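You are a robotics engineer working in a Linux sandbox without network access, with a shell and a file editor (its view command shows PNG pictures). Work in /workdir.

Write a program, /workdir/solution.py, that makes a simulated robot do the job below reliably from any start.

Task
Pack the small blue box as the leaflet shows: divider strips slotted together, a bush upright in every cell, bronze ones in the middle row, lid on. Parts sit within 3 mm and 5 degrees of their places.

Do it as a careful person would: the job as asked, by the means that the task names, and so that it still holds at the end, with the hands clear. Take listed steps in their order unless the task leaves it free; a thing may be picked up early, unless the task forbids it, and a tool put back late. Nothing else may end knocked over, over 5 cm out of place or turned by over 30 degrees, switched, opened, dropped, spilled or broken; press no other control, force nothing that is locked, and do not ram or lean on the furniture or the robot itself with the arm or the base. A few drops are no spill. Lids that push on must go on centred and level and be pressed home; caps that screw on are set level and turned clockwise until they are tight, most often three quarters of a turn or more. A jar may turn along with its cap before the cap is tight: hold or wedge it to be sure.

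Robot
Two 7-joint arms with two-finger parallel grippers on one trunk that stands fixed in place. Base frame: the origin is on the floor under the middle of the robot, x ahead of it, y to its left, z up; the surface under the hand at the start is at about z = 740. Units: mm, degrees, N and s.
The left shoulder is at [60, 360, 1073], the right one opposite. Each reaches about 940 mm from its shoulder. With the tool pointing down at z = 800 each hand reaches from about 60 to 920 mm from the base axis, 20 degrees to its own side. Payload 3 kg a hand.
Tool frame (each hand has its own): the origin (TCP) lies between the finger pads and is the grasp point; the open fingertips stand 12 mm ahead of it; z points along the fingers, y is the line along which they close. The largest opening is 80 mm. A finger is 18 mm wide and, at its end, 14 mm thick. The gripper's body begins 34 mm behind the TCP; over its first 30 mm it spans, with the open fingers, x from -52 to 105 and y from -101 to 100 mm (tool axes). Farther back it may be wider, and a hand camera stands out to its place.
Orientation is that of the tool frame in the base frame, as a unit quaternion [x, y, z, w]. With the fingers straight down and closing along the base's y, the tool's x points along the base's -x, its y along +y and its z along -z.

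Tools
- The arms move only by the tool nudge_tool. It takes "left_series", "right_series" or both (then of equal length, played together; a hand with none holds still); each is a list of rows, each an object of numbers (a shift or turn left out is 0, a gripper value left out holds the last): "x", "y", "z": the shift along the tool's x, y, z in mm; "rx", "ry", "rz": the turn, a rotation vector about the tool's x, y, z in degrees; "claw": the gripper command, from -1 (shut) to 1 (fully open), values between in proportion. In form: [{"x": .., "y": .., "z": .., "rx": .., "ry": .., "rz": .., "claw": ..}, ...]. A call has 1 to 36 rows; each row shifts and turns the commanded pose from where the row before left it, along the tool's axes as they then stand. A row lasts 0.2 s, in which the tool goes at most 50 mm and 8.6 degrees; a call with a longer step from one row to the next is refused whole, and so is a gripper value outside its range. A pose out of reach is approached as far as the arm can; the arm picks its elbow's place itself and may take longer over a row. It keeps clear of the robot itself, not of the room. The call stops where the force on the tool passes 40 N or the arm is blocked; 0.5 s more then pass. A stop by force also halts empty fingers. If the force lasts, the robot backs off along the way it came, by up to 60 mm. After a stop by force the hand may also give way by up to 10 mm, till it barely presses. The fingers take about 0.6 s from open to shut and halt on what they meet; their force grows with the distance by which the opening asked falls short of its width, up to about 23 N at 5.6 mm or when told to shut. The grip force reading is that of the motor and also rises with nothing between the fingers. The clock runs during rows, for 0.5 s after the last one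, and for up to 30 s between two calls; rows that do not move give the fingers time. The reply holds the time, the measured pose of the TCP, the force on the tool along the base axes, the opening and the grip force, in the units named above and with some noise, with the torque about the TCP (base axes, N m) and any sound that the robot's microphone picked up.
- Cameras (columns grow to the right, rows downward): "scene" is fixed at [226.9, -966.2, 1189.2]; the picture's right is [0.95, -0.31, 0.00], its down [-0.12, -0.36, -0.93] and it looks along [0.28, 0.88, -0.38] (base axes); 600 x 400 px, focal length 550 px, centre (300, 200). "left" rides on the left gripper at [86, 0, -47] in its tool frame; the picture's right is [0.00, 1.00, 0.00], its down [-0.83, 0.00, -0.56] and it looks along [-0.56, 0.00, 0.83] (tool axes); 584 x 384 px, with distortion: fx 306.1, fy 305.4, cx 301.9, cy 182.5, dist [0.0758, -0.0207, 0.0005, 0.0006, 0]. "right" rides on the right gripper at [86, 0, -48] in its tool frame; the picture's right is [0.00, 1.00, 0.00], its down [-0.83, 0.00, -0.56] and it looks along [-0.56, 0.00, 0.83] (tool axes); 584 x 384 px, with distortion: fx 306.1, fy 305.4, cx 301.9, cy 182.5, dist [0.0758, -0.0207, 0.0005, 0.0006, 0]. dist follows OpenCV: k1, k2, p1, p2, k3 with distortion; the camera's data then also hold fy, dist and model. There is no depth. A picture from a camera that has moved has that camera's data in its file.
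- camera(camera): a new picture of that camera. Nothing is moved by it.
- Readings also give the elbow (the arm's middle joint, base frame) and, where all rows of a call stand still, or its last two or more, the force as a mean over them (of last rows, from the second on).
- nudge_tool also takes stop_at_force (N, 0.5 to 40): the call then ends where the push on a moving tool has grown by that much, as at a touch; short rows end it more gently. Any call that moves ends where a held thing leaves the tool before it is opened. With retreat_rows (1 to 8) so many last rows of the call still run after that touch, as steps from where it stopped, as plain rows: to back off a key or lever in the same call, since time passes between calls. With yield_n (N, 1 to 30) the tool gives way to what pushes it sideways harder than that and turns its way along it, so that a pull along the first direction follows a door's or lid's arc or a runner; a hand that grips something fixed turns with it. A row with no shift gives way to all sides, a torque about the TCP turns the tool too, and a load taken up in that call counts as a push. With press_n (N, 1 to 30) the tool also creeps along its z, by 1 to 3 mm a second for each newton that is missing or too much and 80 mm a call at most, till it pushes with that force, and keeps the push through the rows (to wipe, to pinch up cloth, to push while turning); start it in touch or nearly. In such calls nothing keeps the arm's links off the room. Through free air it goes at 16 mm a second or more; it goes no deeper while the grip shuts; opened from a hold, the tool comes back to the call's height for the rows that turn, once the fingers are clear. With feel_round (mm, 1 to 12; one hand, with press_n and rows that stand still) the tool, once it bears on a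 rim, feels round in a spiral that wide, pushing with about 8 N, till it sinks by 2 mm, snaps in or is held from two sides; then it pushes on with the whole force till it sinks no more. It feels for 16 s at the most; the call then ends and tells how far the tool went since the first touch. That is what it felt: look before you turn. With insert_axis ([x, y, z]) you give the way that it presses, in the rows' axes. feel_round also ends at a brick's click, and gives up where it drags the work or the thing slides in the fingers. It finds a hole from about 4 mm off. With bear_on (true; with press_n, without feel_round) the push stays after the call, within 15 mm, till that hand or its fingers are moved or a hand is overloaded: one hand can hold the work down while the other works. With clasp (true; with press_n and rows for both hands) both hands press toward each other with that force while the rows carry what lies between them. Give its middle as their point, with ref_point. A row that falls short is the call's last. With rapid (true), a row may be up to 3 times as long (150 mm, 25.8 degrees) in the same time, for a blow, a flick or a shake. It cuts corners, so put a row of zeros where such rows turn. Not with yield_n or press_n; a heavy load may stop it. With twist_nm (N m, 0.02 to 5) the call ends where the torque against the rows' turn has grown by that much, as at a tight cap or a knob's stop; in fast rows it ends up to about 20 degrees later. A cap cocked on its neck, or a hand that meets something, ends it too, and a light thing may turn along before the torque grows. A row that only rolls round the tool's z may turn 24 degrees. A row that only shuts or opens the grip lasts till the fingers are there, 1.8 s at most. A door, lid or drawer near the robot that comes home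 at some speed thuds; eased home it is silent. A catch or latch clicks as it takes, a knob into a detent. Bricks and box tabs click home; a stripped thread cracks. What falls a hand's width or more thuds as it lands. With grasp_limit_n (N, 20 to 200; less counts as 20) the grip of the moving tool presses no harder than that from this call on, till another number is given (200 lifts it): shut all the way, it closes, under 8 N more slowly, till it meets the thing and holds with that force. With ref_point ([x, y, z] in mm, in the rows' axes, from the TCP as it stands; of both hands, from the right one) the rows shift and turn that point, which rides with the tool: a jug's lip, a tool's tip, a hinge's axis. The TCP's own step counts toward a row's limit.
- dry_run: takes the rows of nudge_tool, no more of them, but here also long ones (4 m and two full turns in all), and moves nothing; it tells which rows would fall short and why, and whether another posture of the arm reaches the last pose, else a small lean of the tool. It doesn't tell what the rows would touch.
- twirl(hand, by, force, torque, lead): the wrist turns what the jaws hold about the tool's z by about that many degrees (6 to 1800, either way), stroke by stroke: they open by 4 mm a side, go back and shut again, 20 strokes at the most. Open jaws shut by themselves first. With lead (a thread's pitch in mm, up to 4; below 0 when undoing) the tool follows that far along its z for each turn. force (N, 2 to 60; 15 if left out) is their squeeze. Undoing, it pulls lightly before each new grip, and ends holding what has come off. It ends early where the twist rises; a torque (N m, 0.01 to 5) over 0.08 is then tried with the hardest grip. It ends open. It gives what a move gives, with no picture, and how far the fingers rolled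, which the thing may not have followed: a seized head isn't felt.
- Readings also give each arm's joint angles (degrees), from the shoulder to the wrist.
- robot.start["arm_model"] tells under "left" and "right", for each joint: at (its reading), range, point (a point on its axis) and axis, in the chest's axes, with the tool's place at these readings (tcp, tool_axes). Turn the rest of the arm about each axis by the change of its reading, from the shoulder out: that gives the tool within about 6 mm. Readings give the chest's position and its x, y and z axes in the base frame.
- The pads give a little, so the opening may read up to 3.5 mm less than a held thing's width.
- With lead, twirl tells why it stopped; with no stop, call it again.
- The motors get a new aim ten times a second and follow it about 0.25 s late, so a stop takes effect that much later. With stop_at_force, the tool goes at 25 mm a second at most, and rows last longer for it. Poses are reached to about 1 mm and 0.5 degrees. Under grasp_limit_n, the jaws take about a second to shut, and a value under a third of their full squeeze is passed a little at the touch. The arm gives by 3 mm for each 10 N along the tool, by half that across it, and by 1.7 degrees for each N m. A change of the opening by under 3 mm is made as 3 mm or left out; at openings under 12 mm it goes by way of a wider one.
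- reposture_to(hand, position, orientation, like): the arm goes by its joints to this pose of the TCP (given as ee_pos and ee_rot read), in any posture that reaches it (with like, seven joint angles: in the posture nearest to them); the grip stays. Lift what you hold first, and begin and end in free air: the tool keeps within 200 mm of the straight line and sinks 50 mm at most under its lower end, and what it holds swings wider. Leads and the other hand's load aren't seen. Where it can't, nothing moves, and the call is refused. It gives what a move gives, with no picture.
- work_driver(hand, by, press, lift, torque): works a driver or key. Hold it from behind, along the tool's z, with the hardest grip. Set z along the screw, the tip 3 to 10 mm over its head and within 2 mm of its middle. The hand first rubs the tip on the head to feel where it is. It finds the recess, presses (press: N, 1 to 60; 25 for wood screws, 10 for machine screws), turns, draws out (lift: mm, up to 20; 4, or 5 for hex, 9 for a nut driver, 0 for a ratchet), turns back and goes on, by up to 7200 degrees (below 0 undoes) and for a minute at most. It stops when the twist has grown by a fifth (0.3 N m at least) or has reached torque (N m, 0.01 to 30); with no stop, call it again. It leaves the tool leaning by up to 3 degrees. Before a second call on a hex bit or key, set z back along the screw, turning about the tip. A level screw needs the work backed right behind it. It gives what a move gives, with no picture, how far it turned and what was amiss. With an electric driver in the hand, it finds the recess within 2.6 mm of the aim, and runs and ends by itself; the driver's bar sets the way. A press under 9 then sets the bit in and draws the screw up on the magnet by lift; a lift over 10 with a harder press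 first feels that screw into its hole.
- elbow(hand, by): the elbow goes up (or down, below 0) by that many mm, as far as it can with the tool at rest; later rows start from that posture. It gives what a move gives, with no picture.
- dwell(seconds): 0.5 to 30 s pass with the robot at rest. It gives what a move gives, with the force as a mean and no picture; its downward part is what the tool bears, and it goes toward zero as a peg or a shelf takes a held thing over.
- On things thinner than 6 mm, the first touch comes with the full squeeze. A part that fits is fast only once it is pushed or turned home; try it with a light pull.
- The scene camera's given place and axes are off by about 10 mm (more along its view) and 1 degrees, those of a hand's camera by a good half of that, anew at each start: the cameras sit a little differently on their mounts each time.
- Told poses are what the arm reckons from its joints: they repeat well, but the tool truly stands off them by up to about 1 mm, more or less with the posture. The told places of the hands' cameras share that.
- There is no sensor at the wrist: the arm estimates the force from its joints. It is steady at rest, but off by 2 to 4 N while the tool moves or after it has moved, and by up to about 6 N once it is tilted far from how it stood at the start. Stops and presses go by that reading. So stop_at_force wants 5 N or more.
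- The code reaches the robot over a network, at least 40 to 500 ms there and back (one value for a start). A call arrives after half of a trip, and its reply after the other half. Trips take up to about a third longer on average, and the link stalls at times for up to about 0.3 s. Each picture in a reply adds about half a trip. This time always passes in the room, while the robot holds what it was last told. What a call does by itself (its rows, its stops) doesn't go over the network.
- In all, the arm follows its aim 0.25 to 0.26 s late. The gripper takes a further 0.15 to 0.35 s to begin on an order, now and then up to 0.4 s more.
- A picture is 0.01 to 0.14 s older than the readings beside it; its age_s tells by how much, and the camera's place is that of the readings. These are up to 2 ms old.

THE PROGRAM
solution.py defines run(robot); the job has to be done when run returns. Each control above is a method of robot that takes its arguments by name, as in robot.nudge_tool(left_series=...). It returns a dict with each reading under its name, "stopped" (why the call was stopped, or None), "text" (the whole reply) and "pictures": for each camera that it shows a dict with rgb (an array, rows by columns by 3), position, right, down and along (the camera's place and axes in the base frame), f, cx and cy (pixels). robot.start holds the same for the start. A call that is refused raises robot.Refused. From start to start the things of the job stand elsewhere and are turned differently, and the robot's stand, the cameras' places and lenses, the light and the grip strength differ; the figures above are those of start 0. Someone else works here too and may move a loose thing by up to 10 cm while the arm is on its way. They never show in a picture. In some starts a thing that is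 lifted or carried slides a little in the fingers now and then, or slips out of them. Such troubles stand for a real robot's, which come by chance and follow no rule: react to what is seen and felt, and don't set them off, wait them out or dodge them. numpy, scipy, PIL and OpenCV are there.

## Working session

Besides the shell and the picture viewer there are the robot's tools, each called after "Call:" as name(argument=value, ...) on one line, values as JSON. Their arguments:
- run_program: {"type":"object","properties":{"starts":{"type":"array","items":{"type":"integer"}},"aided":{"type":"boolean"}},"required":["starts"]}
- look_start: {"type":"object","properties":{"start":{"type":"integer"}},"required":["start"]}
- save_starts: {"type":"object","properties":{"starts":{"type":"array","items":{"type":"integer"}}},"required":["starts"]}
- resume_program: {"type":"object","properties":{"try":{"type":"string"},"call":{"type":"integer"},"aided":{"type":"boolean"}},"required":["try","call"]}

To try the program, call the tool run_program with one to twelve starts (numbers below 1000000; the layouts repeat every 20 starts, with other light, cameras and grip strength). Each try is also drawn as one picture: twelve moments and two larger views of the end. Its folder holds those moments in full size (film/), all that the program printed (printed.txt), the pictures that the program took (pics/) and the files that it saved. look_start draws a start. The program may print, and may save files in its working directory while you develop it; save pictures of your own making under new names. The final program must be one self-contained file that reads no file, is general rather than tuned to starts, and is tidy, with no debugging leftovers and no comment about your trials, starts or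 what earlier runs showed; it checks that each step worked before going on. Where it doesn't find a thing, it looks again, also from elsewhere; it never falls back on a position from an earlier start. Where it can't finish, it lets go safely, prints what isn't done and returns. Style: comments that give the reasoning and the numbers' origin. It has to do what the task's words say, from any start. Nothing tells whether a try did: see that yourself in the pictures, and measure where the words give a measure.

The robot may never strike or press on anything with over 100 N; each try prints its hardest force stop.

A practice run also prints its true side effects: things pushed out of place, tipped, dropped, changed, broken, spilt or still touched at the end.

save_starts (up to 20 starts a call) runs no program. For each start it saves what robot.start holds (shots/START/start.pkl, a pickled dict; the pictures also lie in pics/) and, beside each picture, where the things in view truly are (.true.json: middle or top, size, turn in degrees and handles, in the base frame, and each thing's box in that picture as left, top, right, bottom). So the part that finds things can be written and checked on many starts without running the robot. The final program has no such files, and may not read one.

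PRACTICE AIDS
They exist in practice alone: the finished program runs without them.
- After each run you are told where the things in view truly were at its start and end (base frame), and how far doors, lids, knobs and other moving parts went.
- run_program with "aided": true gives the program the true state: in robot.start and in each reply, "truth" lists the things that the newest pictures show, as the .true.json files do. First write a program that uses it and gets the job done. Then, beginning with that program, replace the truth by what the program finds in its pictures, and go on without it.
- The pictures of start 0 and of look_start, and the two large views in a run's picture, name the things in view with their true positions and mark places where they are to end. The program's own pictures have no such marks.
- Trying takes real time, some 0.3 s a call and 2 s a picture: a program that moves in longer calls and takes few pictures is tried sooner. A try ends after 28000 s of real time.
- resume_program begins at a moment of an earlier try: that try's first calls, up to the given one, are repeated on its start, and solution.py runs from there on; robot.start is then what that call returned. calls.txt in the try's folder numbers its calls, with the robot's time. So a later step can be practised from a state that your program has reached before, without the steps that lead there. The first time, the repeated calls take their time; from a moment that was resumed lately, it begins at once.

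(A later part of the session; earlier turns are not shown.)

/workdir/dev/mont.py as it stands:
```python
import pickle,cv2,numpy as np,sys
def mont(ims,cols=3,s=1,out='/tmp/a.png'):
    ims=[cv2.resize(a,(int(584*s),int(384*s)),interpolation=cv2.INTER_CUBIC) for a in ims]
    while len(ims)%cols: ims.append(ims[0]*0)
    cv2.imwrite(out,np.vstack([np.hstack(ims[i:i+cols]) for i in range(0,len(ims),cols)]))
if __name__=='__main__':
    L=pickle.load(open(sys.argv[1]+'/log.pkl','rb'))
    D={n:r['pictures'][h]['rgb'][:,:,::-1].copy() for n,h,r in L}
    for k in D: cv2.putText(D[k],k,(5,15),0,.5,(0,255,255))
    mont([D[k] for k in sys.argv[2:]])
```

```bash
cd /workdir; cat dev/p2.py
```

```text
# ---------------------------------------------------------------------------- the box

def box_edges(eye):
    return block_outline(BOX, eye)


def spot_box(views):
    """Rough middle and yaw of the box: the one large blue patch, or None."""
    blue, _ = BENCH.share(views, TABLE + 30, is_blue)
    for _, middle, length, width, yaw in BENCH.blobs(blue > 0.6):
        if 150 < length < 235 and 110 < width < 190:
            return Pose.flat(*middle, TABLE, yaw)
    return None


def fit_box(views, guess, reaches=(12, 5, 2.5), hidden=()):
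    """The box's pose from its outline, or None where the pictures don't fix it."""
    z = views[0].arm.table
    fit = Fit(views, lambda x, view: Pose.flat(x[0], x[1], z, x[2]), box_edges, blue_border,
              [*guess.p[:2], guess.yaw], [20, 20, 20], reaches, hidden)
    if fit.share < 0.35 or fit.count < 40 or fit.doubt.max() > 0.4:
        return None
    return Pose.flat(fit.x[0], fit.x[1], z, fit.x[2])


def calibrate(arm, views, guess):
    """Find how the camera truly sits on its hand, and the bench's height for this arm.

    The box stands still while the hand turns and tips, so only the right correction makes all
    its outlines agree. Returns the box's pose, or None where they don't agree.
    """
    def place(x, view):
        arm.camera_error = Pose(x[4:7], rotvec(x[7:10]))
        return Pose.flat(*x[:4])

    before = arm.camera_error
    # The mount is off by some 6 mm and 0.6 degrees (the task). Hundreds of edge points share
    # each picture's pose error, so the spreads are narrowed to keep their say.
    fit = Fit(views, place, box_edges, blue_border, [*guess.p[:2], TABLE, guess.yaw] + [0] * 6,
              [20, 20, 0.2, 20, 3, 3, 3, 0.5, 0.5, 0.5], (30, 20, 12, 6, 3, 2.5), least=12)
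    if fit.share < 0.6:
        arm.camera_error = before
        return None
    arm.table = fit.x[2]
    return place(fit.x, None)


# ---------------------------------------------------------------------------- bushes

# The rim is chamfered by a millimetre, so its edges lie that much under its top.
RIM_EDGES = Edges.join([Edges.circle(BUSH_IN, -1, -1), Edges.circle(BUSH_OUT, -1, 1)])


def ring_score(view, grid, z):
    """How much a bush's rim at height z stands out, for a middle at each cell of the grid.

    All the way round, a rim is lighter than the bore and unlike what lies outside it.
    """
    image, seen = view.rectified(grid.points(z))
    image, seen = np.log(image + 10), seen.astype(np.float32)
    total, count = np.zeros(grid.shape, np.float32), np.zeros(grid.shape, np.float32)
    rays = [heading(a) / grid.step for a in range(0, 360, 15)]
    for ray in rays:
        def moved(source, radius):
            shift = np.array([[1, 0, -radius * ray[1]], [0, 1, -radius * ray[0]]])
            return cv2.warpAffine(source, shift, grid.shape[::-1])
        bore, rim, beyond = (moved(image, r) for r in (BUSH_IN - 2, BUSH_IN + 2, BUSH_OUT + 2.5))
        lighter = np.clip((rim - bore).max(-1) / 0.3, -1, 1)
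        unlike = np.clip(np.ptp(rim - beyond, axis=-1) / 0.2 + (rim - beyond).max(-1) / 0.4, 0, 1)
        valid = moved(seen, BUSH_OUT + 2.5) > 0.99
        total += valid * lighter * (0.4 + 0.6 * unlike)
        count += valid
    return total / np.maximum(count, 0.85 * len(rays))


class Bush:
    """An upright bush: its middle, how surely it was seen (up to 2) and its rim's warmth."""

    def __init__(self, middle, quality, tint):
        self.middle, self.quality, self.tint = middle, quality, tint

    @property
    def kind(self):
        # Steel rims measure under 0.12, bronze ones over 0.3 unless they glint.
        return "bronze" if self.tint > 0.19 else "steel"


def spot_bushes(view, low, high, z):
    """The upright bushes that one picture shows between two corners, their rims at height z."""
    grid = Grid(low, high, 1.5)
    score = ring_score(view, grid, z)
    smooth = gaussian_filter(score, 1.0)
    peaks = (score > 0.7) & (smooth >= maximum_filter(smooth, 15))
    bushes = []
    for guess, ring in zip(grid.xy[peaks], score[peaks]):
        size = 200 / np.linalg.norm(view.camera.p - at(guess, z))    # pixels grow when near
        fit = Fit([view], lambda x, _: Pose.flat(x[0], x[1], z, 0), lambda eye: RIM_EDGES,
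                  any_border, guess, [10, 10], (max(4, 4 * size), max(2.5, 2 * size), 2),
                  snug=max(1.0, size))
        # A rim in full view scores over 0.9 and other things under 0.8; between them, a rim
        # that is partly hidden still fits well where it shows.
        if ring > 0.85 or (ring > 0.7 and fit.share > 0.62):
            rim = Edges.circle((BUSH_IN + BUSH_OUT) / 2, 0, 1).points + at(fit.x, z)
            tints = warmth(view.sample(view.rgb, view.project(rim[view.sees(rim)])))
            bushes.append(Bush(fit.x, ring + fit.share, float(np.percentile(tints, 65))))
    return bushes


def bush_body():
    return np.vstack([Edges.circle(BUSH_OUT, z, 1, 24).points for z in (0, -BUSH_HEIGHT)])


def held_bush(view, guess):
    """Where a bush sits in the fingers (tool frame; its own lies in its rim), or None."""
    def place(x, _):
        return view.tool * guess.nudged([*x, 0])

    fit = Fit([view], place, lambda eye: RIM_EDGES, any_border, [0] * 5, [2, 1, 2, 1, 1],
              (12, 6, 3), snug=1.5)
    return guess.nudged([*fit.x, 0]) if fit.share > 0.45 else None


def merge_bushes(sightings):
    """One bush for each group of sightings, the surest first."""
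    bushes = []
    for seen in sorted(sightings, key=lambda bush: -bush.quality):
        twin = next((b for b in bushes if apart(b.middle, seen.middle) < 2 * BUSH_IN), None)
        if twin is None:
            bushes.append(seen)
        elif apart(twin.middle, seen.middle) < 6:
            twin.tint = max(twin.tint, seen.tint)
    return bushes


# ---------------------------------------------------------------------------- bench and leaflet

def balance(arm, views):
    """Take out this camera's cast and brightness: most of the bench's middle is bare."""
    middle = Grid((540, -500), (700, 400), 6.0).points(TABLE)
    arm.balance = np.ones(3)
    colours = np.vstack([image[seen] for image, seen in (v.rectified(middle) for v in views)])
    arm.balance = BENCH_COLOUR / np.median(colours[warmth(colours) > 0.1], axis=0)


def brightness(rgb):
    return rgb.sum(-1) / BENCH_COLOUR.sum()


def is_bench(rgb):
    return (np.abs(warmth(rgb) - warmth(BENCH_COLOUR)) < 0.075) & (brightness(rgb) > 0.5)


def is_paper(rgb):
    return (np.abs(warmth(rgb) - 0.03) < 0.12) & (brightness(rgb) > 0.6)


class Bench:
    """The bench's near and side edges, and the leaflet that leans at its back."""

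    LEAFLET_RUN = 0.53      # it leans back by 28 degrees: so much for each mm of height

    def __init__(self, views):
        bare, count = BENCH.share(views, TABLE, is_bench)
        xs, ys = BENCH.xy[:, 0, 0], BENCH.xy[0, :, 1]
        rows = bare[:, (ys > -550) & (ys < 400)].mean(1) > 0.4
        self.near = xs[np.convolve(rows, np.ones(10), "same").argmax()]
        columns = bare[(xs > self.near + 20) & (xs < self.near + 350)].mean(0) > 0.6
        self.right, self.left = ys[columns].min(), ys[columns].max()
        paper, _ = BENCH.share(views, TABLE, is_paper)
        paper = (paper > 0.6) & (ys > self.right + 30) & (ys < self.left - 30)
        # The leaflet is 420 wide; its blank lower margin is the first wide band of white.
        wide = (paper.sum(1) * BENCH.step > 200) & (xs > self.near + 300)
        if not wide.any():
            raise GiveUp("the leaflet wasn't found")
        self.back = xs[wide.argmax()] - 4
        foot = paper[np.abs(xs - self.back - 15) < 20].any(0).astype(float)
        middle = ys[np.convolve(foot, np.ones(int(420 / BENCH.step)), "same").argmax()]
        self.leaflet = middle - 225, middle + 225

    def leaflet_gap(self, points):
        """How far the nearest of the points stays from the leaflet."""
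        x, y, z = np.asarray(points).reshape(-1, 3).T
        before = self.back + (z - TABLE) * self.LEAFLET_RUN - x
        return np.max([before, self.leaflet[0] - y, y - self.leaflet[1]], axis=0).min()

    def margin(self, point):
        """How far a point lies inside the free part of the bench."""
        return min(point[0] - self.near, self.back - point[0],
                   point[1] - self.right, self.left - point[1])


# ---------------------------------------------------------------------------- strips

def top_edges(kind):
    """The long edges of a strip's top face. Its frame lies in the middle of that face."""
    half, thick = STRIP_LENGTH[kind] / 2, STRIP_THICK / 2
    slots = (-PITCH, 0, PITCH) if kind == "long" else ()
    cuts = [-half, *(slot + side * SLOT_MOUTH for slot in slots for side in (-1, 1)), half]
    return Edges.join([Edges.line([a + 1.5, side * thick, 0], [b - 1.5, side * thick, 0],
                                  [0, side, 0], 1.0)
                       for a, b in zip(cuts[::2], cuts[1::2]) for side in (-1, 1)])


def spot_rack(views, bench):
    """The rack's middle and yaw (x along its grooves).

    It is the largest dark brown patch. Its yaw is that at which the light top edges of the
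    strips fall on lines RACK_PITCH apart.
    """
    dark, _ = BENCH.share(views, TABLE + RACK[2],
                          lambda rgb: (brightness(rgb) < 0.7) & (warmth(rgb) > 0.03))
    dark *= (BENCH.xy[..., 0] > bench.near) & (BENCH.xy[..., 0] < bench.back)
    middle = BENCH.xy.reshape(-1, 2)[gaussian_filter(dark, 35 / BENCH.step).argmax()]
    grid = Grid(middle - 140, middle + 140, 1.0)
    ridges, count = np.zeros((2, *grid.shape))
    for view in views:
        image, seen = view.rectified(grid.points(view.arm.table + RACK_TOP))
        ridges += seen * cv2.morphologyEx(np.log(brightness(image) + 0.05), cv2.MORPH_TOPHAT,
                                          cv2.getStructuringElement(cv2.MORPH_ELLIPSE, (9, 9)))
        count += seen
    ridges = gaussian_filter(ridges / np.maximum(count, 1), 1.0)

    def sweep(yaw, along, across):
        cells = 140 + across[:, None, None] * heading(yaw + 90) + along[:, None] * heading(yaw)
        return map_coordinates(ridges, [cells[..., 0], cells[..., 1]], order=1)

    comb = np.arange(4 * RACK_PITCH + 1) % RACK_PITCH == 0
    yaws = np.arange(-180, 0, 1.0)
    scores = np.array([np.correlate(sweep(yaw, np.arange(-45, 46, 3), np.arange(-90, 91)).mean(1),
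                                    comb, "valid") for yaw in yaws])
    best, shift = np.unravel_index(scores.argmax(), scores.shape)
    return Pose.flat(*middle, TABLE, yaws[best]).nudged([0, shift - 30, 0, 0, 0, 0])


def centre_rack(view, rack):
    """Correct the rack's place along its grooves by its two ends, seen from near; or None.

    It is darker than the bench and, unlike a shadow, redder. At the end nearer to the camera
    the end face shows too, so the far end is the one to go by.
    """
    if (rack.p - view.camera.p) @ rack.R[:, 0] < 0:
        rack = rack.nudged([0, 0, 0, 0, 0, 180])
    along = np.arange(-RACK[0] / 2 - 35, RACK[0] / 2 + 35.1)
    points = rack([[[x, y, RACK[2]] for x in along] for y in range(-50, 51, 2)])
    red, green, _ = np.log(view.sample(view.rgb + 1, view.project(points), 1.0)).T
    rise = np.correlate(np.median(3 * (red - green) - green, 1), [-1, -1, -1, 0, 1, 1, 1], "same")
    span = int(RACK[0]) + 2
    near, far = np.minimum(maximum_filter(rise, 7)[:-span], 1.2), -rise[span:]
    best = (near * far * (far > 0))[4:-4].argmax() + 4
    if min(near[best], far[best]) < 0.4:
        return None
    return rack.nudged([along[best + span] - RACK[0] / 2, 0, 0, 0, 0, 0])


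def strips_in_rack(views, rack):
    """Kind and pose of each strip that stands in the rack: long ones are grey, short ones tan."""
    strips = []
    for groove in range(-2, 3):
        pose = rack.nudged([0, groove * RACK_PITCH, RACK_TOP, 0, 0, 0])
        tops, lifts = [], []
        for view in views:
            lines = pose([[[x, y, 0] for x in range(-38, 39, 4)] for y in (-2, -1, 0, 1, 2, -9, 9)])
            if view.sees(lines).all():
                colours = np.median(view.sample(view.rgb, view.project(lines)), axis=1)
                top = colours[brightness(colours[:5]).argmax()]
                tops.append(warmth(top))
                lifts.append(brightness(top) / brightness(colours[5:]).mean())
        if tops and np.median(lifts) > 1.3:
            strips.append(("long" if np.median(tops) < 0.2 else "short", pose))
    return strips


def fit_strip(view, kind, guess, reaches=(20, 8, 3)):
    """A standing strip's pose from its light top face (not its place along itself), or None."""
    def place(x, _):
        return guess.nudged([0, x[0], 0, 0, 0, x[1]])

    fit = Fit([view], place, lambda eye: top_edges(kind), darker_outside, [0, 0], [5, 5],
              reaches, least=10)
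    return place(fit.x, view) if fit.share > 0.45 and fit.count > 40 else None


def strip_body(kind):
    half = STRIP_LENGTH[kind] / 2
    return np.array([[x, y, z] for x in (-half, half) for y in (-1.5, 1.5)
                     for z in (0, -STRIP_HEIGHT)])


def held_strip(view, kind, guess):
    """Where a strip sits in the fingers (tool frame), seen against the blue box; or None.

    The camera lies almost in the strip's plane. It sees the near end's lower corner, which
    tells the place along the strip, and the strip's width, which tells its distance.
    """
    end = np.sign(guess.R[0, 0])
    size = np.array([STRIP_LENGTH[kind], STRIP_THICK, STRIP_HEIGHT])
    shifts = np.arange(-12, 12.1, 0.25)
    corner = (view.tool * guess)([[[end * (size[0] / 2 + s - 1), y, 1 - STRIP_HEIGHT]
                                   for s in shifts] for y in np.arange(-2.5, 2.6, 0.5)])
    bare = ~(warmth(view.sample(view.rgb, view.project(corner))) > -0.2).any(0)
    if bare[0] or not bare.any():
        return None
    guess = guess.nudged([end * shifts[bare.argmax()], 0, 0, 0, 0, 0])

    def edges(eye):
        outline = block_outline(size, eye, -STRIP_HEIGHT, trim=0.5, step=0.7, glossy=False)
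        near = guess(outline.points)[:, 0] > 33      # farther on, the fingers are behind it
        return Edges(outline.points[near], outline.along[near], -outline.outward[near])

    def place(x, _):
        return view.tool * guess.nudged([x[0], x[1], x[2], 0, x[3], x[4]])

    fit = Fit([view], place, edges, blue_border, [0] * 5, [2, 1, 1, 1, 0.5], (8, 4, 2.5), least=12)
    return view.tool.inverse() * place(fit.x, view) if fit.share > 0.45 else None


# ---------------------------------------------------------------------------- the lid

def handle_edges(eye):
    """The lid is clear, so it is told by its blue handle. Its frame lies level with its foot."""
    return block_outline(HANDLE, eye, HANDLE_TOP - HANDLE[2], step=1.0)


def fit_lid(views, guess, reaches=(10, 5, 2.5)):
    z = guess.p[2]
    fit = Fit(views, lambda x, _: Pose.flat(x[0], x[1], z, x[2]), handle_edges, blue_border,
              [*guess.p[:2], guess.yaw], [10, 10, 10], reaches, least=12, snug=1.5)
    if fit.share < 0.6 or fit.count < 40 or fit.doubt.max() > 1:
        return None
    return Pose.flat(fit.x[0], fit.x[1], z, fit.x[2])


def handle_body():
    return np.array([[x, y, HANDLE_TOP - z] for x in (-28, 28) for y in (-7, 7) for z in (0, 18)])


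def held_lid(view, guess):
    """Where the lid sits in the fingers (tool frame), or None."""
    def place(x, _):
        return view.tool * guess.nudged([x[0], x[1], x[2], 0, 0, x[3]])

    fit = Fit([view], place, handle_edges, blue_border, [0] * 4, [2, 2, 1, 1], (14, 6, 3),
              least=12, snug=1.5)
    return view.tool.inverse() * place(fit.x, view) if fit.share > 0.45 else None


def spot_lid(views, bench):
    blue, _ = BENCH.share(views, TABLE + HANDLE_TOP - 5, is_blue)
    for _, middle, length, width, yaw in BENCH.blobs(blue > 0.55):
        if 42 < length < 80 and width < 35 and bench.leaflet_gap(at(middle, TABLE)) > 20:
            lid = fit_lid(views, Pose.flat(*middle, views[0].arm.table, yaw))
            if lid is not None:
                return lid
    return None
```

```bash
cd /workdir; cat dev/p3.py | sed -n 1,330p
```

```text
# ---------------------------------------------------------------------------- arms

# Corners of the gripper's body with its camera, in the tool frame (from the task).
HAND = np.array([[x, y, z] for x in (-52, 105) for y in (-101, 101) for z in (-34, -64)])
FINGERTIP = 12.0          # ahead of the TCP
CLEAR = TABLE + 110       # with the TCP this high, whatever it holds clears all on the bench


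class Arm:
    """One arm, moved to absolute poses."""

    def __init__(self, robot, name):
        self.robot, self.name = robot, name
        self.side = 1 if name == "left" else -1
        self.shoulder = np.array([60.0, self.side * 360.0, 1073.0])
        self.camera_error = Pose(np.zeros(3), np.eye(3))
        self.balance, self.table = np.ones(3), TABLE
        self.read(robot.start)
        self.aim = self.pose      # rows count from the commanded pose, not from the measured one
        self.mounts = []
        self.note_mount(View(robot.start["pictures"][name], self))

    def read(self, reply):
        self.pose = Pose(reply[self.name + "_ee_pos"],
                         Rotation.from_quat(reply[self.name + "_ee_rot"]).as_matrix())
        self.opening = reply[self.name + "_gripper_width"]
        self.force = np.array(reply[self.name + "_ft_force"])

    def note_mount(self, view):
        """The camera's told place on the hand; the median evens out the readings' rounding."""
        self.mounts.append(self.pose.inverse() * view.told)
        first = self.mounts[0].R
        self.mount = Pose(np.median([m.p for m in self.mounts], 0), first @ rotvec(
            np.median([as_rotvec(first.T @ m.R) for m in self.mounts], 0)))

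    def look(self):
        view = View(self.robot.camera(camera=self.name)["pictures"][self.name], self)
        self.note_mount(view)
        return view

    def wrist(self, pose):
        """The last joint's turn from the middle of its range (164 degrees to either side)."""
        return wrap(tool_yaw(pose) - bearing(pose.p - self.shoulder) + 45 * self.side)

    def slack(self, pose):
        """How far, in mm or degrees, a pose is from the limits of the arm's reach.

        By the arm model, the wrist lies 207 behind the TCP and 88 beside the tool's axis, and
        the elbow lets it be 213 to 719 from the shoulder.
        """
        axis = pose.R[:, 2]
        back = self.shoulder - (pose.p - 207 * axis)
        along = back @ axis
        stretch = np.hypot(np.linalg.norm(back - along * axis) - 88, along)
        return min(710 - stretch, stretch - 220, 152 - abs(self.wrist(pose)))

    def path(self, start, goal, step):
        """Poses a row apart; the hand turns the way round that its last joint allows."""
        yaws = [bearing(p.p - self.shoulder) + self.wrist(p) - 45 * self.side
                for p in (start, goal)]
        first, last = (turn("z", -yaw) @ p.R for yaw, p in zip(yaws, (start, goal)))
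        tip, spin, shift = as_rotvec(first.T @ last), yaws[1] - yaws[0], goal.p - start.p
        count = int(max(np.linalg.norm(shift) / step, (abs(spin) + np.linalg.norm(tip)) / 8)) + 1
        return [Pose(start.p + t * shift, turn("z", yaws[0] + t * spin) @ first @ rotvec(t * tip))
                for t in np.arange(1, count + 1) / count]

    def move(self, *goals, opening=None, step=45.0, **options):
        """Go through the goals in straight lines. Returns False if a force stopped the move."""
        poses = [self.aim]
        for goal in goals:
            # A row of rest at each corner keeps the lagging arm from cutting it.
            poses += self.path(poses[-1], goal, step) + [goal]
        for first in range(0, len(poses) - 1, 36):
            part, rows = poses[first:first + 37], []
            for a, b in zip(part, part[1:]):
                shift = a.inverse() * b
                rows.append(dict(zip(("x", "y", "z", "rx", "ry", "rz"),
                                     map(float, [*shift.p, *as_rotvec(shift.R)]))))
                if opening is not None:
                    rows[-1]["claw"] = opening / 40 - 1
            reply = self.robot.nudge_tool(**{self.name + "_series": rows}, **options)
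            self.read(reply)
            if reply["stopped"]:
                straight = np.linalg.norm(as_rotvec(part[0].R.T @ part[-1].R)) < 2
                self.aim = Pose(self.pose.p, part[-1].R if straight else self.pose.R)
                return False
            # The readings scatter by 0.5 mm; leaning on them a little stops any drift.
            error = part[-1].inverse() * self.pose
            self.aim = part[-1].nudged([*0.4 * error.p, *0.3 * as_rotvec(error.R)])
        return True

    def go(self, *goals, opening=None, step=45.0):
        """A move through free air, which has to arrive."""
        for _ in range(2):
            if not self.move(*goals, opening=opening, step=step):
                raise Setback(f"the {self.name} arm was stopped on its way")
            goals = goals[-1:]
            if np.linalg.norm(self.pose.p - goals[0].p) < 1.5:
                return
        if np.linalg.norm(self.pose.p - goals[0].p) > 4:
            raise Setback(f"the {self.name} arm fell short")

    def travel(self, goal, opening=None):
        """Up to a safe height if need be, across, and down to the goal."""
        rise, sink = CLEAR - self.aim.p[2], CLEAR - goal.p[2]
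        self.go(*[self.aim.raised(rise)] * int(rise > 3), *[goal.raised(sink)] * int(sink > 3),
                goal, opening=opening)

    def lower(self, goal, force=8.0):
        """Down to the goal, feeling for a touch. Returns how far above it the hand stopped."""
        if self.move(goal, step=3.0, stop_at_force=force):
            return 0.0
        return max(self.pose.p[2] - goal.p[2], 0.0)

    def lift(self, by):
        self.go(self.aim.raised(by), step=15.0)

    def grip(self, opening):
        row = {"claw": opening / 40 - 1}
        self.read(self.robot.nudge_tool(**{self.name + "_series": [row]}))
        return self.opening

    def park(self):
        self.travel(tool_pose([420, self.side * 470, 1000], 0))


# ---------------------------------------------------------------------------- the job

def box_place(x, y, height, yaw=0.0):
    return Pose.flat(x, y, FLOOR + height, yaw)


# The leaflet's order; places are in the box's frame.
STRIP_PLACES = ([("long", box_place(0, y * PITCH, STRIP_HEIGHT)) for y in (-0.5, 0.5)]
                + [("short", box_place(x * PITCH, 0, STRIP_HEIGHT, 90)) for x in (0, -1, 1)])
BUSH_PLACES = [("steel" if y else "bronze", box_place(x * PITCH, y * PITCH, BUSH_HEIGHT))
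               for y in (0, -1, 1) for x in (-1.5, 1.5, -0.5, 0.5)]
LID_PLACE = Pose.flat(0, 0, BOX[2] - SKIRT, 0)

STRIP_DEPTH = 20.0        # the fingertips reach this far down a strip, 3 short of the rack
BUSH_DEPTH = 19.0         # as deep as the fingertip goes into the bore, in case it slides
BUSH_DROP = BUSH_DEPTH - 6.5    # a seated bush stands 8 above the strips, which stop the finger
PINCH = 14.4              # from a bush's axis to the middle between fingers that pinch its wall
NARROW = 14.0             # the opening with which a finger fits into a bore or between strips


def spun(pose, degrees):
    return pose.nudged([0, 0, 0, 0, 0, degrees])


def strip_grip(kind):
    """The tool in a strip's frame. A long one is taken off-centre, so that its end is in view."""
    return tool_pose([-15.0 * (kind == "long"), 0, FINGERTIP - STRIP_DEPTH], 0)


def bush_grip(side, pitch=0.0):
    """The tool in a bush's frame, pinching its wall on the +y or -y side."""
    return tool_pose([0, side * PINCH, FINGERTIP - BUSH_DEPTH], 0, pitch)


def lid_grip(yaw, pitch=0.0):
    return tool_pose([0, 0, HANDLE_TOP + FINGERTIP - 13.0], yaw, pitch)


def finger_sides(place):
    """The directions from a cell's middle in which there is room for the outer finger.

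    Toward a corner where four cells meet, it passes between the neighbouring bushes.
    """
    return [d for d in (45, 135, 225, 315)
            if (np.abs(place.p + 31 * heading(d))[:2] < BOX[:2] / 2 - 20).all()]


class Job:
    def __init__(self, robot):
        self.left, self.right = Arm(robot, "left"), Arm(robot, "right")
        self.active = None
        self.box = self.rack = self.lid = self.bench = None
        self.strips, self.bushes = [], []

    # ------------------------------------------------------------------------ getting about

    def use(self, arm):
        """One hand works at a time; the other waits at its side."""
        if self.active not in (None, arm):
            self.active.park()
        self.active = arm
        return arm

    def slack(self, arm, pose):
        """Room to spare at a pose and above it: in the arm's reach and to the leaflet."""
        above = Pose(at(pose.p, max(CLEAR, pose.p[2])), pose.R)
        return min(arm.slack(pose), arm.slack(above), self.bench.leaflet_gap(pose(HAND)) - 5)

    def best(self, arm, poses):
        """Of the poses within reach, that with fair room for which the wrist turns least."""
        def merit(pose):
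            return min(self.slack(arm, pose), 25) - abs(arm.wrist(pose) - arm.wrist(arm.aim)) / 30

        return max((pose for pose in poses if self.slack(arm, pose) > 0), key=merit, default=None)

    @staticmethod
    def facing(point, yaw, pitch, distance):
        """The tool pose from which the camera has a point in its clear upper middle."""
        pose = tool_pose(point, yaw, pitch)
        return Pose(pose(-np.array([86, 0, -47]) - distance * np.array([-0.48, 0, 0.877])), pose.R)

    def look_at(self, arm, point, distance, yaw=None):
        yaw = bearing(point - arm.shoulder) if yaw is None else yaw
        for pitch in (10, 0, 20, -12):
            for swing in (0, 20, -20, 45, -45, 90, -90, 180):
                pose = self.facing(point, yaw + swing, pitch, distance)
                if self.slack(arm, pose) > 0:
                    self.use(arm).travel(pose)
                    return arm.look()
        raise Setback("no place to look from")

    # ------------------------------------------------------------------------ finding things

    def sweep(self):
        """Twelve overlapping pictures of the bench, from 300 above it."""
        rows = ((430, 25), (570, 25), (700, 15))
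        views = []
        for arm, columns in ((self.left, (90, 330)), (self.right, (-130, -400))):
            self.use(arm)
            for y, way in zip(columns, (1, -1)):
                for x, pitch in rows[::way]:
                    arm.travel(tool_pose([x, y, 1030], 0, pitch), opening=80.0)
                    views.append(arm.look())
            balance(arm, views[-6:])
        return views

    def calibrate(self, arm, sweep):
        """Look at the box from four sides and tilts to learn the camera's true seat."""
        self.use(arm)
        middle, views = at(self.box.p, TABLE + 30), []
        ahead = bearing(middle - arm.shoulder) - 45 * arm.side
        for swing, pitch in ((-110, 0), (-35, -12), (35, 20), (110, 0)):
            poses = [self.facing(middle, ahead + swing * share, pitch + more, 200)
                     for share in (1, 0.7, 0.4) for more in (0, -10, -20)]
            pose = next((pose for pose in poses if self.slack(arm, pose) > 0), None)
            if pose is not None:
                arm.travel(pose)
                views.append(arm.look())
        box = calibrate(arm, views + [view for view in sweep if view.arm is arm], self.box)
        if box is None:
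            raise Setback("the pictures of the box don't agree")
        self.box = box

    def on_bench(self, bush):
        inside = np.abs(self.box.local(at(bush.middle, TABLE))[:2]) < BOX[:2] / 2
        return not inside.all() and apart(bush.middle, self.rack.p) > 95 and self.bench.leaflet_gap(at(bush.middle, TABLE)) > 0

    def sight_bushes(self, view, low, high):
        found = spot_bushes(view, low, high, view.arm.table + BUSH_HEIGHT)
        return [bush for bush in found if self.on_bench(bush)]

    def take_stock(self, views):
        self.rack = spot_rack(views, self.bench)
        self.strips = strips_in_rack(views, self.rack)
        self.lid = spot_lid(views, self.bench)
        sightings = []
        for view in views:
            x, y = view.camera.p[:2]
            sightings += self.sight_bushes(view, (x - 170, y - 260), (x + 270, y + 260))
        self.bushes = merge_bushes(sightings)

    def survey(self):
        views = self.sweep()
        self.bench, self.box = Bench(views), spot_box(views)
        if self.box is None:
            raise Setback("the box wasn't found")
        for arm in (self.right, self.left):
            self.calibrate(arm, views)
        self.take_stock(views)
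        self.views = views

    def see_box(self, *views, hidden=()):
        """Measure the box in pictures taken above it."""
        box = fit_box(views, self.box, hidden=hidden)
        if box is None:
            raise Setback("the box isn't where it was")
        self.box = box

    # ------------------------------------------------------------------------ strips

    def pick_strip(self, kind):
        """Take a strip of that kind from the rack; returns its pose in the tool frame."""
        arm, grip = self.use(self.left), strip_grip(kind)
        guess = next((pose for found, pose in self.strips if found == kind), None)
        if guess is None:
            raise Setback(f"no {kind} strip was found")
        guess = Pose(at(guess.p, arm.table + RACK_TOP), guess.R)
        tool = self.best(arm, [spun(guess, d) * grip for d in (0, 180)])
        arm.travel(Pose(at(guess.p, TABLE + 150), tool.R).nudged([25, 0, 0, 0, 0, 0]), NARROW)
        view = arm.look()
        rack = centre_rack(view, self.rack)
        strip = None if rack is None else fit_strip(view, kind, tool * grip.inverse())
        if strip is None:
            raise Setback(f"the {kind} strip isn't where it was")
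        strip = strip.nudged([strip.local(rack.p)[0], 0, 0, 0, 0, 0])
        self.rack = rack
        tool = strip * grip
        arm.go(tool.raised(STRIP_DEPTH + 8))
        if arm.lower(tool) > 3:
            raise Setback("a finger met the strip's top")
        self.strips = [(k, pose) for k, pose in self.strips if apart(pose.p, guess.p) > 1]
        if not 1.0 < arm.grip(0) < 5:
            raise Setback("the fingers missed the strip")
        held = arm.pose.inverse() * strip
        arm.lift(50)
        return grip.inverse()

    def set_strip(self, kind, place):
        arm = self.left
        held = self.pick_strip(kind)
        tool = self.best(arm, [spun(self.box * place, d) * held.inverse() for d in (0, 180)])
        place = self.box.inverse() * tool * held
        arm.travel(tool.raised(85))
        view = arm.look()
        self.see_box(view, hidden=[(view.tool * held)(strip_body(kind))])
        arm.go((self.box * place * held.inverse()).raised(50))
        if arm.opening < 1:
            raise Setback("the strip isn't in the fingers")
        near = arm.look()
        held = held_strip(near, kind, held) or held
        self.see_box(view, near, hidden=[(v.tool * held)(strip_body(kind)) for v in (view, near)])
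        tool = self.box * place * held.inverse()
```

```bash
cd /workdir; cat dev/p3.py | sed -n 330,620p; cat dev/tail.py; cat dev/vw.py
```

```text
        tool = self.box * place * held.inverse()
        arm.go(tool.raised(46))
        if arm.lower(tool.raised(0.5)) > 8:
            raise Setback("the strip didn't go in")
        arm.grip(NARROW)
        arm.lift(90)
        view = arm.look()
        self.see_box(view)
        strip = fit_strip(view, kind, self.box * place, (8, 3))
        if strip is None:
            raise Setback("the strip isn't in its place")

    # ------------------------------------------------------------------------ bushes

    def find_bush(self, arm, bush):
        """Look at a bush from above and bring the list up to date. Returns it, or None."""
        view = self.look_at(arm, at(bush.middle, TABLE + BUSH_HEIGHT), 170, tool_yaw(arm.aim))
        return self.refresh(view, bush)

    def refresh(self, view, bush):
        seen = self.sight_bushes(view, bush.middle - 130, bush.middle + 130)
        self.bushes = merge_bushes(seen) + [
            old for old in self.bushes if old is not bush
            and all(apart(old.middle, new.middle) > 2 * BUSH_IN for new in seen)]
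        return next((new for new in self.bushes if apart(new.middle, bush.middle) < 12), None)

    def finger_room(self, bush, tool):
        """The gap between the outer finger, opened narrowly, and whatever stands near."""
        side = np.sign(tool.local(at(bush.middle, tool.p[2]))[1])
        finger = tool([[x, -side * y, FINGERTIP] for x in (-9, 0, 9) for y in (7, 15, 23)])
        gaps = [np.linalg.norm(finger[:, :2] - other.middle, axis=1).min() - BUSH_OUT
                for other in self.bushes if other is not bush]
        beyond = np.maximum(np.abs(self.box.local(finger)[:, :2]) - BOX[:2] / 2, 0)
        return min([*gaps, np.linalg.norm(beyond, axis=1).min()])

    def bush_pick(self, arm, bush, grips):
        """The best tool pose for taking a bush by one of the grips, and that grip; or None."""
        rim = at(bush.middle, arm.table + BUSH_HEIGHT)
        options = []
        for grip in grips:
            for yaw in range(-180, 180, 15):
                tool = Pose.flat(*rim, yaw) * grip
                room = min(self.slack(arm, tool), 2 * (self.finger_room(bush, tool) - 3))
                if room > 0:
                    options.append((min(room, 25) - abs(arm.wrist(tool) - arm.wrist(arm.aim)) / 30,
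                                    tool, grip))
        return max(options, key=lambda option: option[0])[1:] if options else None

    def pick_bush(self, arm, bush, tool, grip):
        self.use(arm).travel(tool.raised(80), NARROW)
        seen = self.refresh(arm.look(), bush)
        if seen is None or seen.kind != bush.kind:
            raise Setback("a bush isn't where it was")
        tool = Pose(tool.p + at(seen.middle - bush.middle, 0), tool.R)
        arm.go(tool.raised(BUSH_DEPTH + 8))
        if arm.lower(tool) > 2:
            raise Setback("a finger met the bush's rim")
        self.bushes.remove(seen)
        if not 3.5 < arm.grip(0) < 12:
            raise Setback("the fingers missed the bush")
        arm.lift(30)
        return grip.inverse()

    def cell_tool(self, arm, box, place, grip):
        """The tool pose that sets a bush, held by that grip, into a cell; or None."""
        return self.best(arm, [box * spun(place, d - bearing(grip.p)) * grip
                               for d in finger_sides(place)])

    def free_spot(self, arm, near, avoid):
        """The nearest bare place on the bench that the right hand reaches with ease."""
        spots = Grid((self.bench.near + 50, -520), (self.bench.back - 70, 120), 15.0)
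        spots = spots.points(arm.table).reshape(-1, 3)
        for spot in sorted(spots, key=lambda spot: apart(spot, near)):
            if (all(apart(spot, bush.middle) > 70 for bush in self.bushes)
                    and all((np.abs(box.local(spot)[:2]) > BOX[:2] / 2 + 45).any() for box in avoid)
                    and all(apart(spot, thing.p) > 160 for thing in (self.rack, self.lid) if thing)
                    and 350 < apart(spot, self.right.shoulder) < 740):
                yield spot

    def shift_bush(self, bush, avoid):
        """Stand a bush on a better place, leaning the hand if it is too far or too near."""
        for pitch in (0, 8, -8, 15, -15):
            pick = self.bush_pick(self.right, bush, [bush_grip(side, pitch) for side in (-1, 1)])
            if pick is not None:
                break
        else:
            raise Setback("a bush is out of reach")
        arm, grip = self.right, pick[1]
        self.pick_bush(arm, bush, *pick)
        for spot in self.free_spot(arm, bush.middle, avoid):
            tool = self.best(arm, [Pose.flat(*spot, yaw).raised(BUSH_HEIGHT) * grip
                                   for yaw in range(-180, 180, 15)])
            if tool is not None:
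                arm.travel(tool.raised(15))
                arm.lower(tool.raised(0.5))
                arm.grip(NARROW)
                arm.lift(30)
                self.bushes.append(Bush(spot[:2], bush.quality, bush.tint))
                return
        raise Setback("no room on the bench")

    def set_bush(self, kind, place):
        arm = self.use(self.right)
        grips = [grip for grip in (bush_grip(-1), bush_grip(1))
                 if self.cell_tool(arm, self.box, place, grip)]
        bushes = sorted((bush for bush in self.bushes if bush.kind == kind),
                        key=lambda bush: apart(bush.middle, self.box.p))
        if not bushes:
            raise Setback(f"no {kind} bush was found")
        for bush in bushes:
            pick = self.bush_pick(arm, bush, grips)
            if pick is not None:
                break
        else:
            self.shift_bush(bushes[0], [self.box])
            return self.set_bush(kind, place)
        held = self.pick_bush(arm, bush, *pick)
        tool = self.cell_tool(arm, self.box, place, pick[1])
        place = self.box.inverse() * tool * held
        arm.travel(tool.raised(75))
        view = arm.look()
        if arm.opening < 2:
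            raise Setback("the bush isn't in the fingers")
        held_bush(view, held)
        self.see_box(view, hidden=[(view.tool * held)(bush_body())])
        tool = self.box * place * held.inverse()
        arm.go(tool.raised(58))
        if arm.lower(tool.raised(BUSH_DROP)) > 6:
            raise Setback("the bush didn't go in")
        arm.grip(NARROW)
        arm.lift(70)
        view = arm.look()
        self.see_box(view)
        rim = (self.box * place).p
        if not any(apart(bush.middle, rim) < 4 for bush in spot_bushes(view, rim - 45, rim + 45, rim[2])):
            raise Setback("the bush isn't in its cell")

    # ------------------------------------------------------------------------ box and lid

    def box_slack(self, box):
        """The least room that the hands have in packing the box if it stands there."""
        def room(arm, poses):
            return max(self.slack(arm, box * pose) for pose in poses)

        rooms = [room(self.left, [spun(place, d) * strip_grip(kind) for d in (0, 180)])
                 for kind, place in STRIP_PLACES]
        rooms += [room(self.right, [spun(place, d - 90 * side) * bush_grip(side)
                                    for d in finger_sides(place) for side in (-1, 1)])
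                  for _, place in BUSH_PLACES]
        return min(*rooms, room(self.left, [LID_PLACE * lid_grip(d) for d in (0, 180)]))

    def bring_box_near(self):
        """If the hands can't reach all of the box, slide it by a wall, no farther than needed."""
        if self.box_slack(self.box) > 3:
            return
        corners = np.array([[x, y, 0] for x in (-0.5, 0, 0.5) for y in (-0.5, 0, 0.5)]) * BOX

        def way(shift):
            return [Pose(self.box.p + t * shift, self.box.R) for t in np.linspace(0, 1, 6)]

        def in_way(shift):
            return [bush for bush in self.bushes if any(
                (np.abs(box.local(at(bush.middle, TABLE))[:2]) < BOX[:2] / 2 + BUSH_OUT + 6).all()
                for box in way(shift)[1:])]

        def allowed(shift):
            points = way(shift)[-1](corners)
            return (min(map(self.bench.margin, points)) > 5
                    and all((np.abs(thing.local(points)[:, :2]) > size + 12).any(1).all()
                            for thing, size in ((self.rack, np.array([86, 70])), (self.lid, LID / 2))
                            if thing)
                    and self.box_slack(way(shift)[-1]) > 8)

        shifts = [r * heading(d) for r in range(15, 200, 15) for d in range(0, 360, 15)]
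        shifts.sort(key=lambda shift: np.linalg.norm(shift) + 25 * len(in_way(shift)))
        shift = next(filter(allowed, shifts), None)
        if shift is None:
            raise GiveUp("the box can't be brought within reach")
        for bush in in_way(shift):
            self.shift_bush(bush, way(shift))
        arm = self.use(self.right)
        self.see_box(self.look_at(arm, at(self.box.p, TABLE + 30), 220))
        # Fingers straddle a wall between its guides: mid-way on a short wall, 22 off on a long one.
        x, y = (BOX[:2] - WALL) / 2
        walls = [(sx * x, 0, 90) for sx in (-1, 1)] + [
            (sx * PITCH / 2, sy * y, 0) for sx in (-1, 1) for sy in (-1, 1)]
        tools = [self.box * tool_pose([x, y, BOX[2]], yaw + d) for x, y, yaw in walls for d in (0, 180)]

        def merit(tool):
            moved = Pose(tool.p + shift, tool.R)
            gap = min((apart(bush.middle, tool.p) for bush in self.bushes), default=99) - 46
            return min(self.slack(arm, tool), self.slack(arm, moved), gap)

        tool = max(tools, key=merit)
        if merit(tool) < 0:
            raise GiveUp("no wall of the box can be gripped")
        arm.travel(tool.raised(20), NARROW)
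        if arm.lower(tool) > 3:
            raise Setback("a finger met the box's wall")
        arm.grip(0)
        arm.move(Pose(tool.p + shift, tool.R), step=5.0, stop_at_force=15)
        self.box = Pose(self.box.p + at(arm.pose.p - tool.p, 0), self.box.R)
        arm.grip(NARROW)
        arm.lift(40)
        for arm in (self.right, self.left):
            self.calibrate(arm, [])
        self.take_stock(self.views)

    def set_lid(self):
        arm = self.use(self.left)
        if self.lid is None:
            raise Setback("the lid wasn't found")
        lid = fit_lid([self.look_at(arm, self.lid.p + 20 * UP, 170)],
                      Pose(at(self.lid.p, arm.table), self.lid.R))
        if lid is None:
            raise Setback("the lid isn't where it was")
        grips = [lid_grip(yaw, pitch) for pitch in (0, 8, -8, 15, -15)
                 for yaw in ((0, 180, 90, 270) if pitch == 0 else (90, 270))]
        for grip in grips:
            goal = self.best(arm, [spun(self.box * LID_PLACE, d) * grip for d in (0, 180)])
            if goal is not None and self.slack(arm, lid * grip) > 0:
                break
        else:
            raise GiveUp("the lid is out of reach")
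        width = 2 * np.abs(handle_body() @ grip.R[:, 1] * [1]).max()
        arm.travel((lid * grip).raised(60), width + 16)
        lid = fit_lid([arm.look()], lid)
        if lid is None:
            raise Setback("the lid isn't where it was")
        arm.go((lid * grip).raised(20))
        if arm.lower(lid * grip) > 3:
            raise Setback("a finger met the lid's handle")
        arm.look()
        arm.grip(0)
        arm.look()
        arm.lift(30)
        held = grip.inverse()
        place = self.box.inverse() * goal * held
        arm.travel(goal.raised(70))
        view = arm.look()
        self.see_box(view, hidden=[(view.tool * held)(handle_body())])
        tool = self.box * place * held.inverse()
        arm.go(tool.raised(SKIRT + 6))
        arm.look()
        arm.lower(tool.raised(-5))
        arm.look()
        arm.grip(width + 16)
        arm.lift(70)
        arm.look()
        self.look_at(arm, at(self.box.p, TABLE + 30), 200, self.box.yaw + 90)

    def persist(self, step, *args):
        for _ in range(2):
            try:
                return step(*args)
            except Setback as setback:
                print("Setback:", setback)
                arm = self.active
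                arm.look()
                if 1 < arm.opening < 10:
                    raise GiveUp("still holding")
                arm.lift(60)
                arm.look()
                self.views = self.sweep()
                self.box = fit_box([v for v in self.views if v.arm is self.right], spot_box(self.views) or self.box) or self.box
                self.take_stock(self.views)
        raise GiveUp("too many setbacks")

    def run(self):
        self.survey()
        self.persist(self.bring_box_near)
        for kind, place in STRIP_PLACES:
            self.persist(self.set_strip, kind, place)
        for kind, place in BUSH_PLACES:
            if any(b.kind == kind for b in self.bushes):
                try:
                    self.persist(self.set_bush, kind, place)
                except GiveUp:
                    if 1 < self.right.opening < 12:
                        raise
        self.persist(self.set_lid)
        self.left.park()


def run(robot):
    job = Job(robot)
    try:
        job.run()
    except (GiveUp, Setback) as reason:
        print("Not finished:", reason)


# ==== DEV TAIL
import pickle as _pk, sys as _sys, traceback as _tb, time as _time
np.set_printoptions(precision=1, suppress=True, linewidth=200)
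_LOG = open("log.txt", "w"); _V = []; _T = [0.0]
def _log(*a): print("%6.1f" % _T[0], *a, file=_LOG); _LOG.flush()
def _who():
    f = _sys._getframe(2); o = []
    while f and len(o) < 3:
        if f.f_code.co_name not in ("w", "go", "move", "<listcomp>", "<genexpr>"): o.append(f.f_code.co_name)
        f = f.f_back
    return "<".join(o)
def _ps(p):
    if isinstance(p, Pose): return "P%s r%s" % (p.p, Rotation.from_matrix(p.R).as_euler("ZYX", degrees=True))
    return str(p)[:200]
class _Rob:
    def __init__(s, r): s.r = r; s.start = r.start; s.Refused = r.Refused; s.truth = None
    def camera(s, **k):
        r = s.r.camera(**k); s.pic = r["pictures"][k["camera"]]; s.truth = r.get("truth"); return r
    def __getattr__(s, n):
        def f(**k):
            r = getattr(s.r, n)(**k); _T[0] = r.get("time_s", _T[0])
            h = k.get("hand") or ("left" if "left_series" in k else "right")
            rows = k.get(h + "_series", [])
            if h + "_ee_pos" in r:
                _log(" ", h[0].upper(), _who(), len(rows), np.array(r[h + "_ee_pos"]), "w", r[h + "_gripper_width"], "F", np.array(r[h + "_ft_force"]), "q", np.round(r[h + "_joint angles"]).astype(int), "STOP" if r["stopped"] else "")
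            for l in r["text"].split("\n"):
                if l.strip() and not l.startswith(("left_", "right_", "chest", "time_s", "truth")) and "joints allow" not in l: _log("     >>", l[:300])
            return r
        return f
_look = Arm.look
def _look2(s):
    v = _look(s)
    pic = dict(s.robot.pic); pic["rgb"] = cv2.imencode(".png", pic["rgb"])[1]
    _V.append(dict(who=_who(), h=s.name, pic=pic, opening=s.opening, err=(s.camera_error.p, s.camera_error.R), mount=(s.mount.p, s.mount.R), table=s.table, balance=s.balance, truth=s.robot.truth, t=_T[0]))
    _log("LOOK", len(_V) - 1, s.name, _who()); return v
Arm.look = _look2
_fit = Fit.__init__; _F = []
def _fit2(s, *a, **k): _fit(s, *a, **k); _F.append(s)
Fit.__init__ = _fit2
def _wrapfn(n):
    f = globals()[n]
    def w(*a, **k):
        del _F[:]; r = f(*a, **k)
        _log("   ", n, _ps(r), *(["x", _F[-1].x, "share %.2f n %d" % (_F[-1].share, _F[-1].count)] if _F else [])); return r
    globals()[n] = w
for _n in ("fit_box", "calibrate", "fit_strip", "held_strip", "held_bush", "held_lid", "fit_lid", "centre_rack", "spot_box", "spot_rack"):
    if _n in globals(): _wrapfn(_n)
_stock = Job.take_stock
def _stock2(s, *a, **k):
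    r = _stock(s, *a, **k)
    _log("STOCK", [(b.kind[0], *np.round(b.middle).astype(int).tolist(), round(b.tint, 2)) for b in s.bushes], [k for k, p in s.strips], _ps(s.lid), vars(s.bench)); return r
Job.take_stock = _stock2
def _exc(s, *a): Exception.__init__(s, *a); _log("!!!", type(s).__name__, *a)
Setback.__init__ = _exc; GiveUp.__init__ = _exc
_run = run
def run(robot):
    t = _time.time()
    try: _run(_Rob(robot))
    except Exception: _log(_tb.format_exc()); print(_tb.format_exc()[-600:])
    _pk.dump(_V, open("views.pkl", "wb")); print("t", _T[0], "real", round(_time.time() - t), "looks", len(_V))
import sys,pickle,json,time,os
sys.path.insert(0,'dev')
exec(open('dev/p1.py').read()+open('dev/p2.py').read()+open('dev/p3.py').read())
from mont import mont
np.set_printoptions(precision=2,suppress=True,linewidth=170)
class FA: pass
def views(run):
    o=[]
    for d in pickle.load(open(f'runs/{run}/views.pkl','rb')):
        a=FA(); a.name=d['h']; a.opening=d['opening']; a.camera_error=Pose(*d['err']); a.mount=Pose(*d['mount']); a.table=d['table']; a.balance=d['balance']
        p=dict(d['pic']); p['rgb']=cv2.imdecode(p['rgb'],1); v=View(p,a); v.who=d['who']; v.t=d['t']; v.i=len(o)
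        t=d['truth']; v.truth=(t['things'] if isinstance(t,dict) else t) or []; o.append(v)
    # sweep and calibration pictures get the arm's first finished calibration
    for h in('left','right'):
        later=[v for v in o if v.arm.name==h and not v.who.startswith(('sweep','calibrate'))]
        for v in o:
            if later and v.arm.name==h and v.i<later[0].i:
                w=later[0].arm; v.arm.camera_error,v.arm.table,v.arm.balance,v.arm.mount=w.camera_error,w.table,w.balance,w.mount
    return o
def bgr(v): 
    im=v.raw[:,:,::-1].copy(); cv2.putText(im,'%d %s'%(v.i,v.who[:30]),(5,15),0,.5,(0,255,255)); return im
def dots(im,v,P,c=(0,0,255)):
    for q in v.project(P).reshape(-1,2):
        if np.abs(q).max()<2000: cv2.circle(im,(int(round(q[0])),int(round(q[1]))),1,c,-1)
    return im
if __name__=='__main__' and len(sys.argv)>1 and sys.argv[0].endswith('vw.py'):
    ims=[]
    for a in sys.argv[1:]:
        r,ii=a.split(':'); V=views(r.replace('_','_start')); ims+=[bgr(V[int(i)]) for i in ii.split(',')]
    mont(ims,cols=3 if len(ims)>4 or len(ims)==3 else 2,s=.8 if len(ims)>6 else 1)
```

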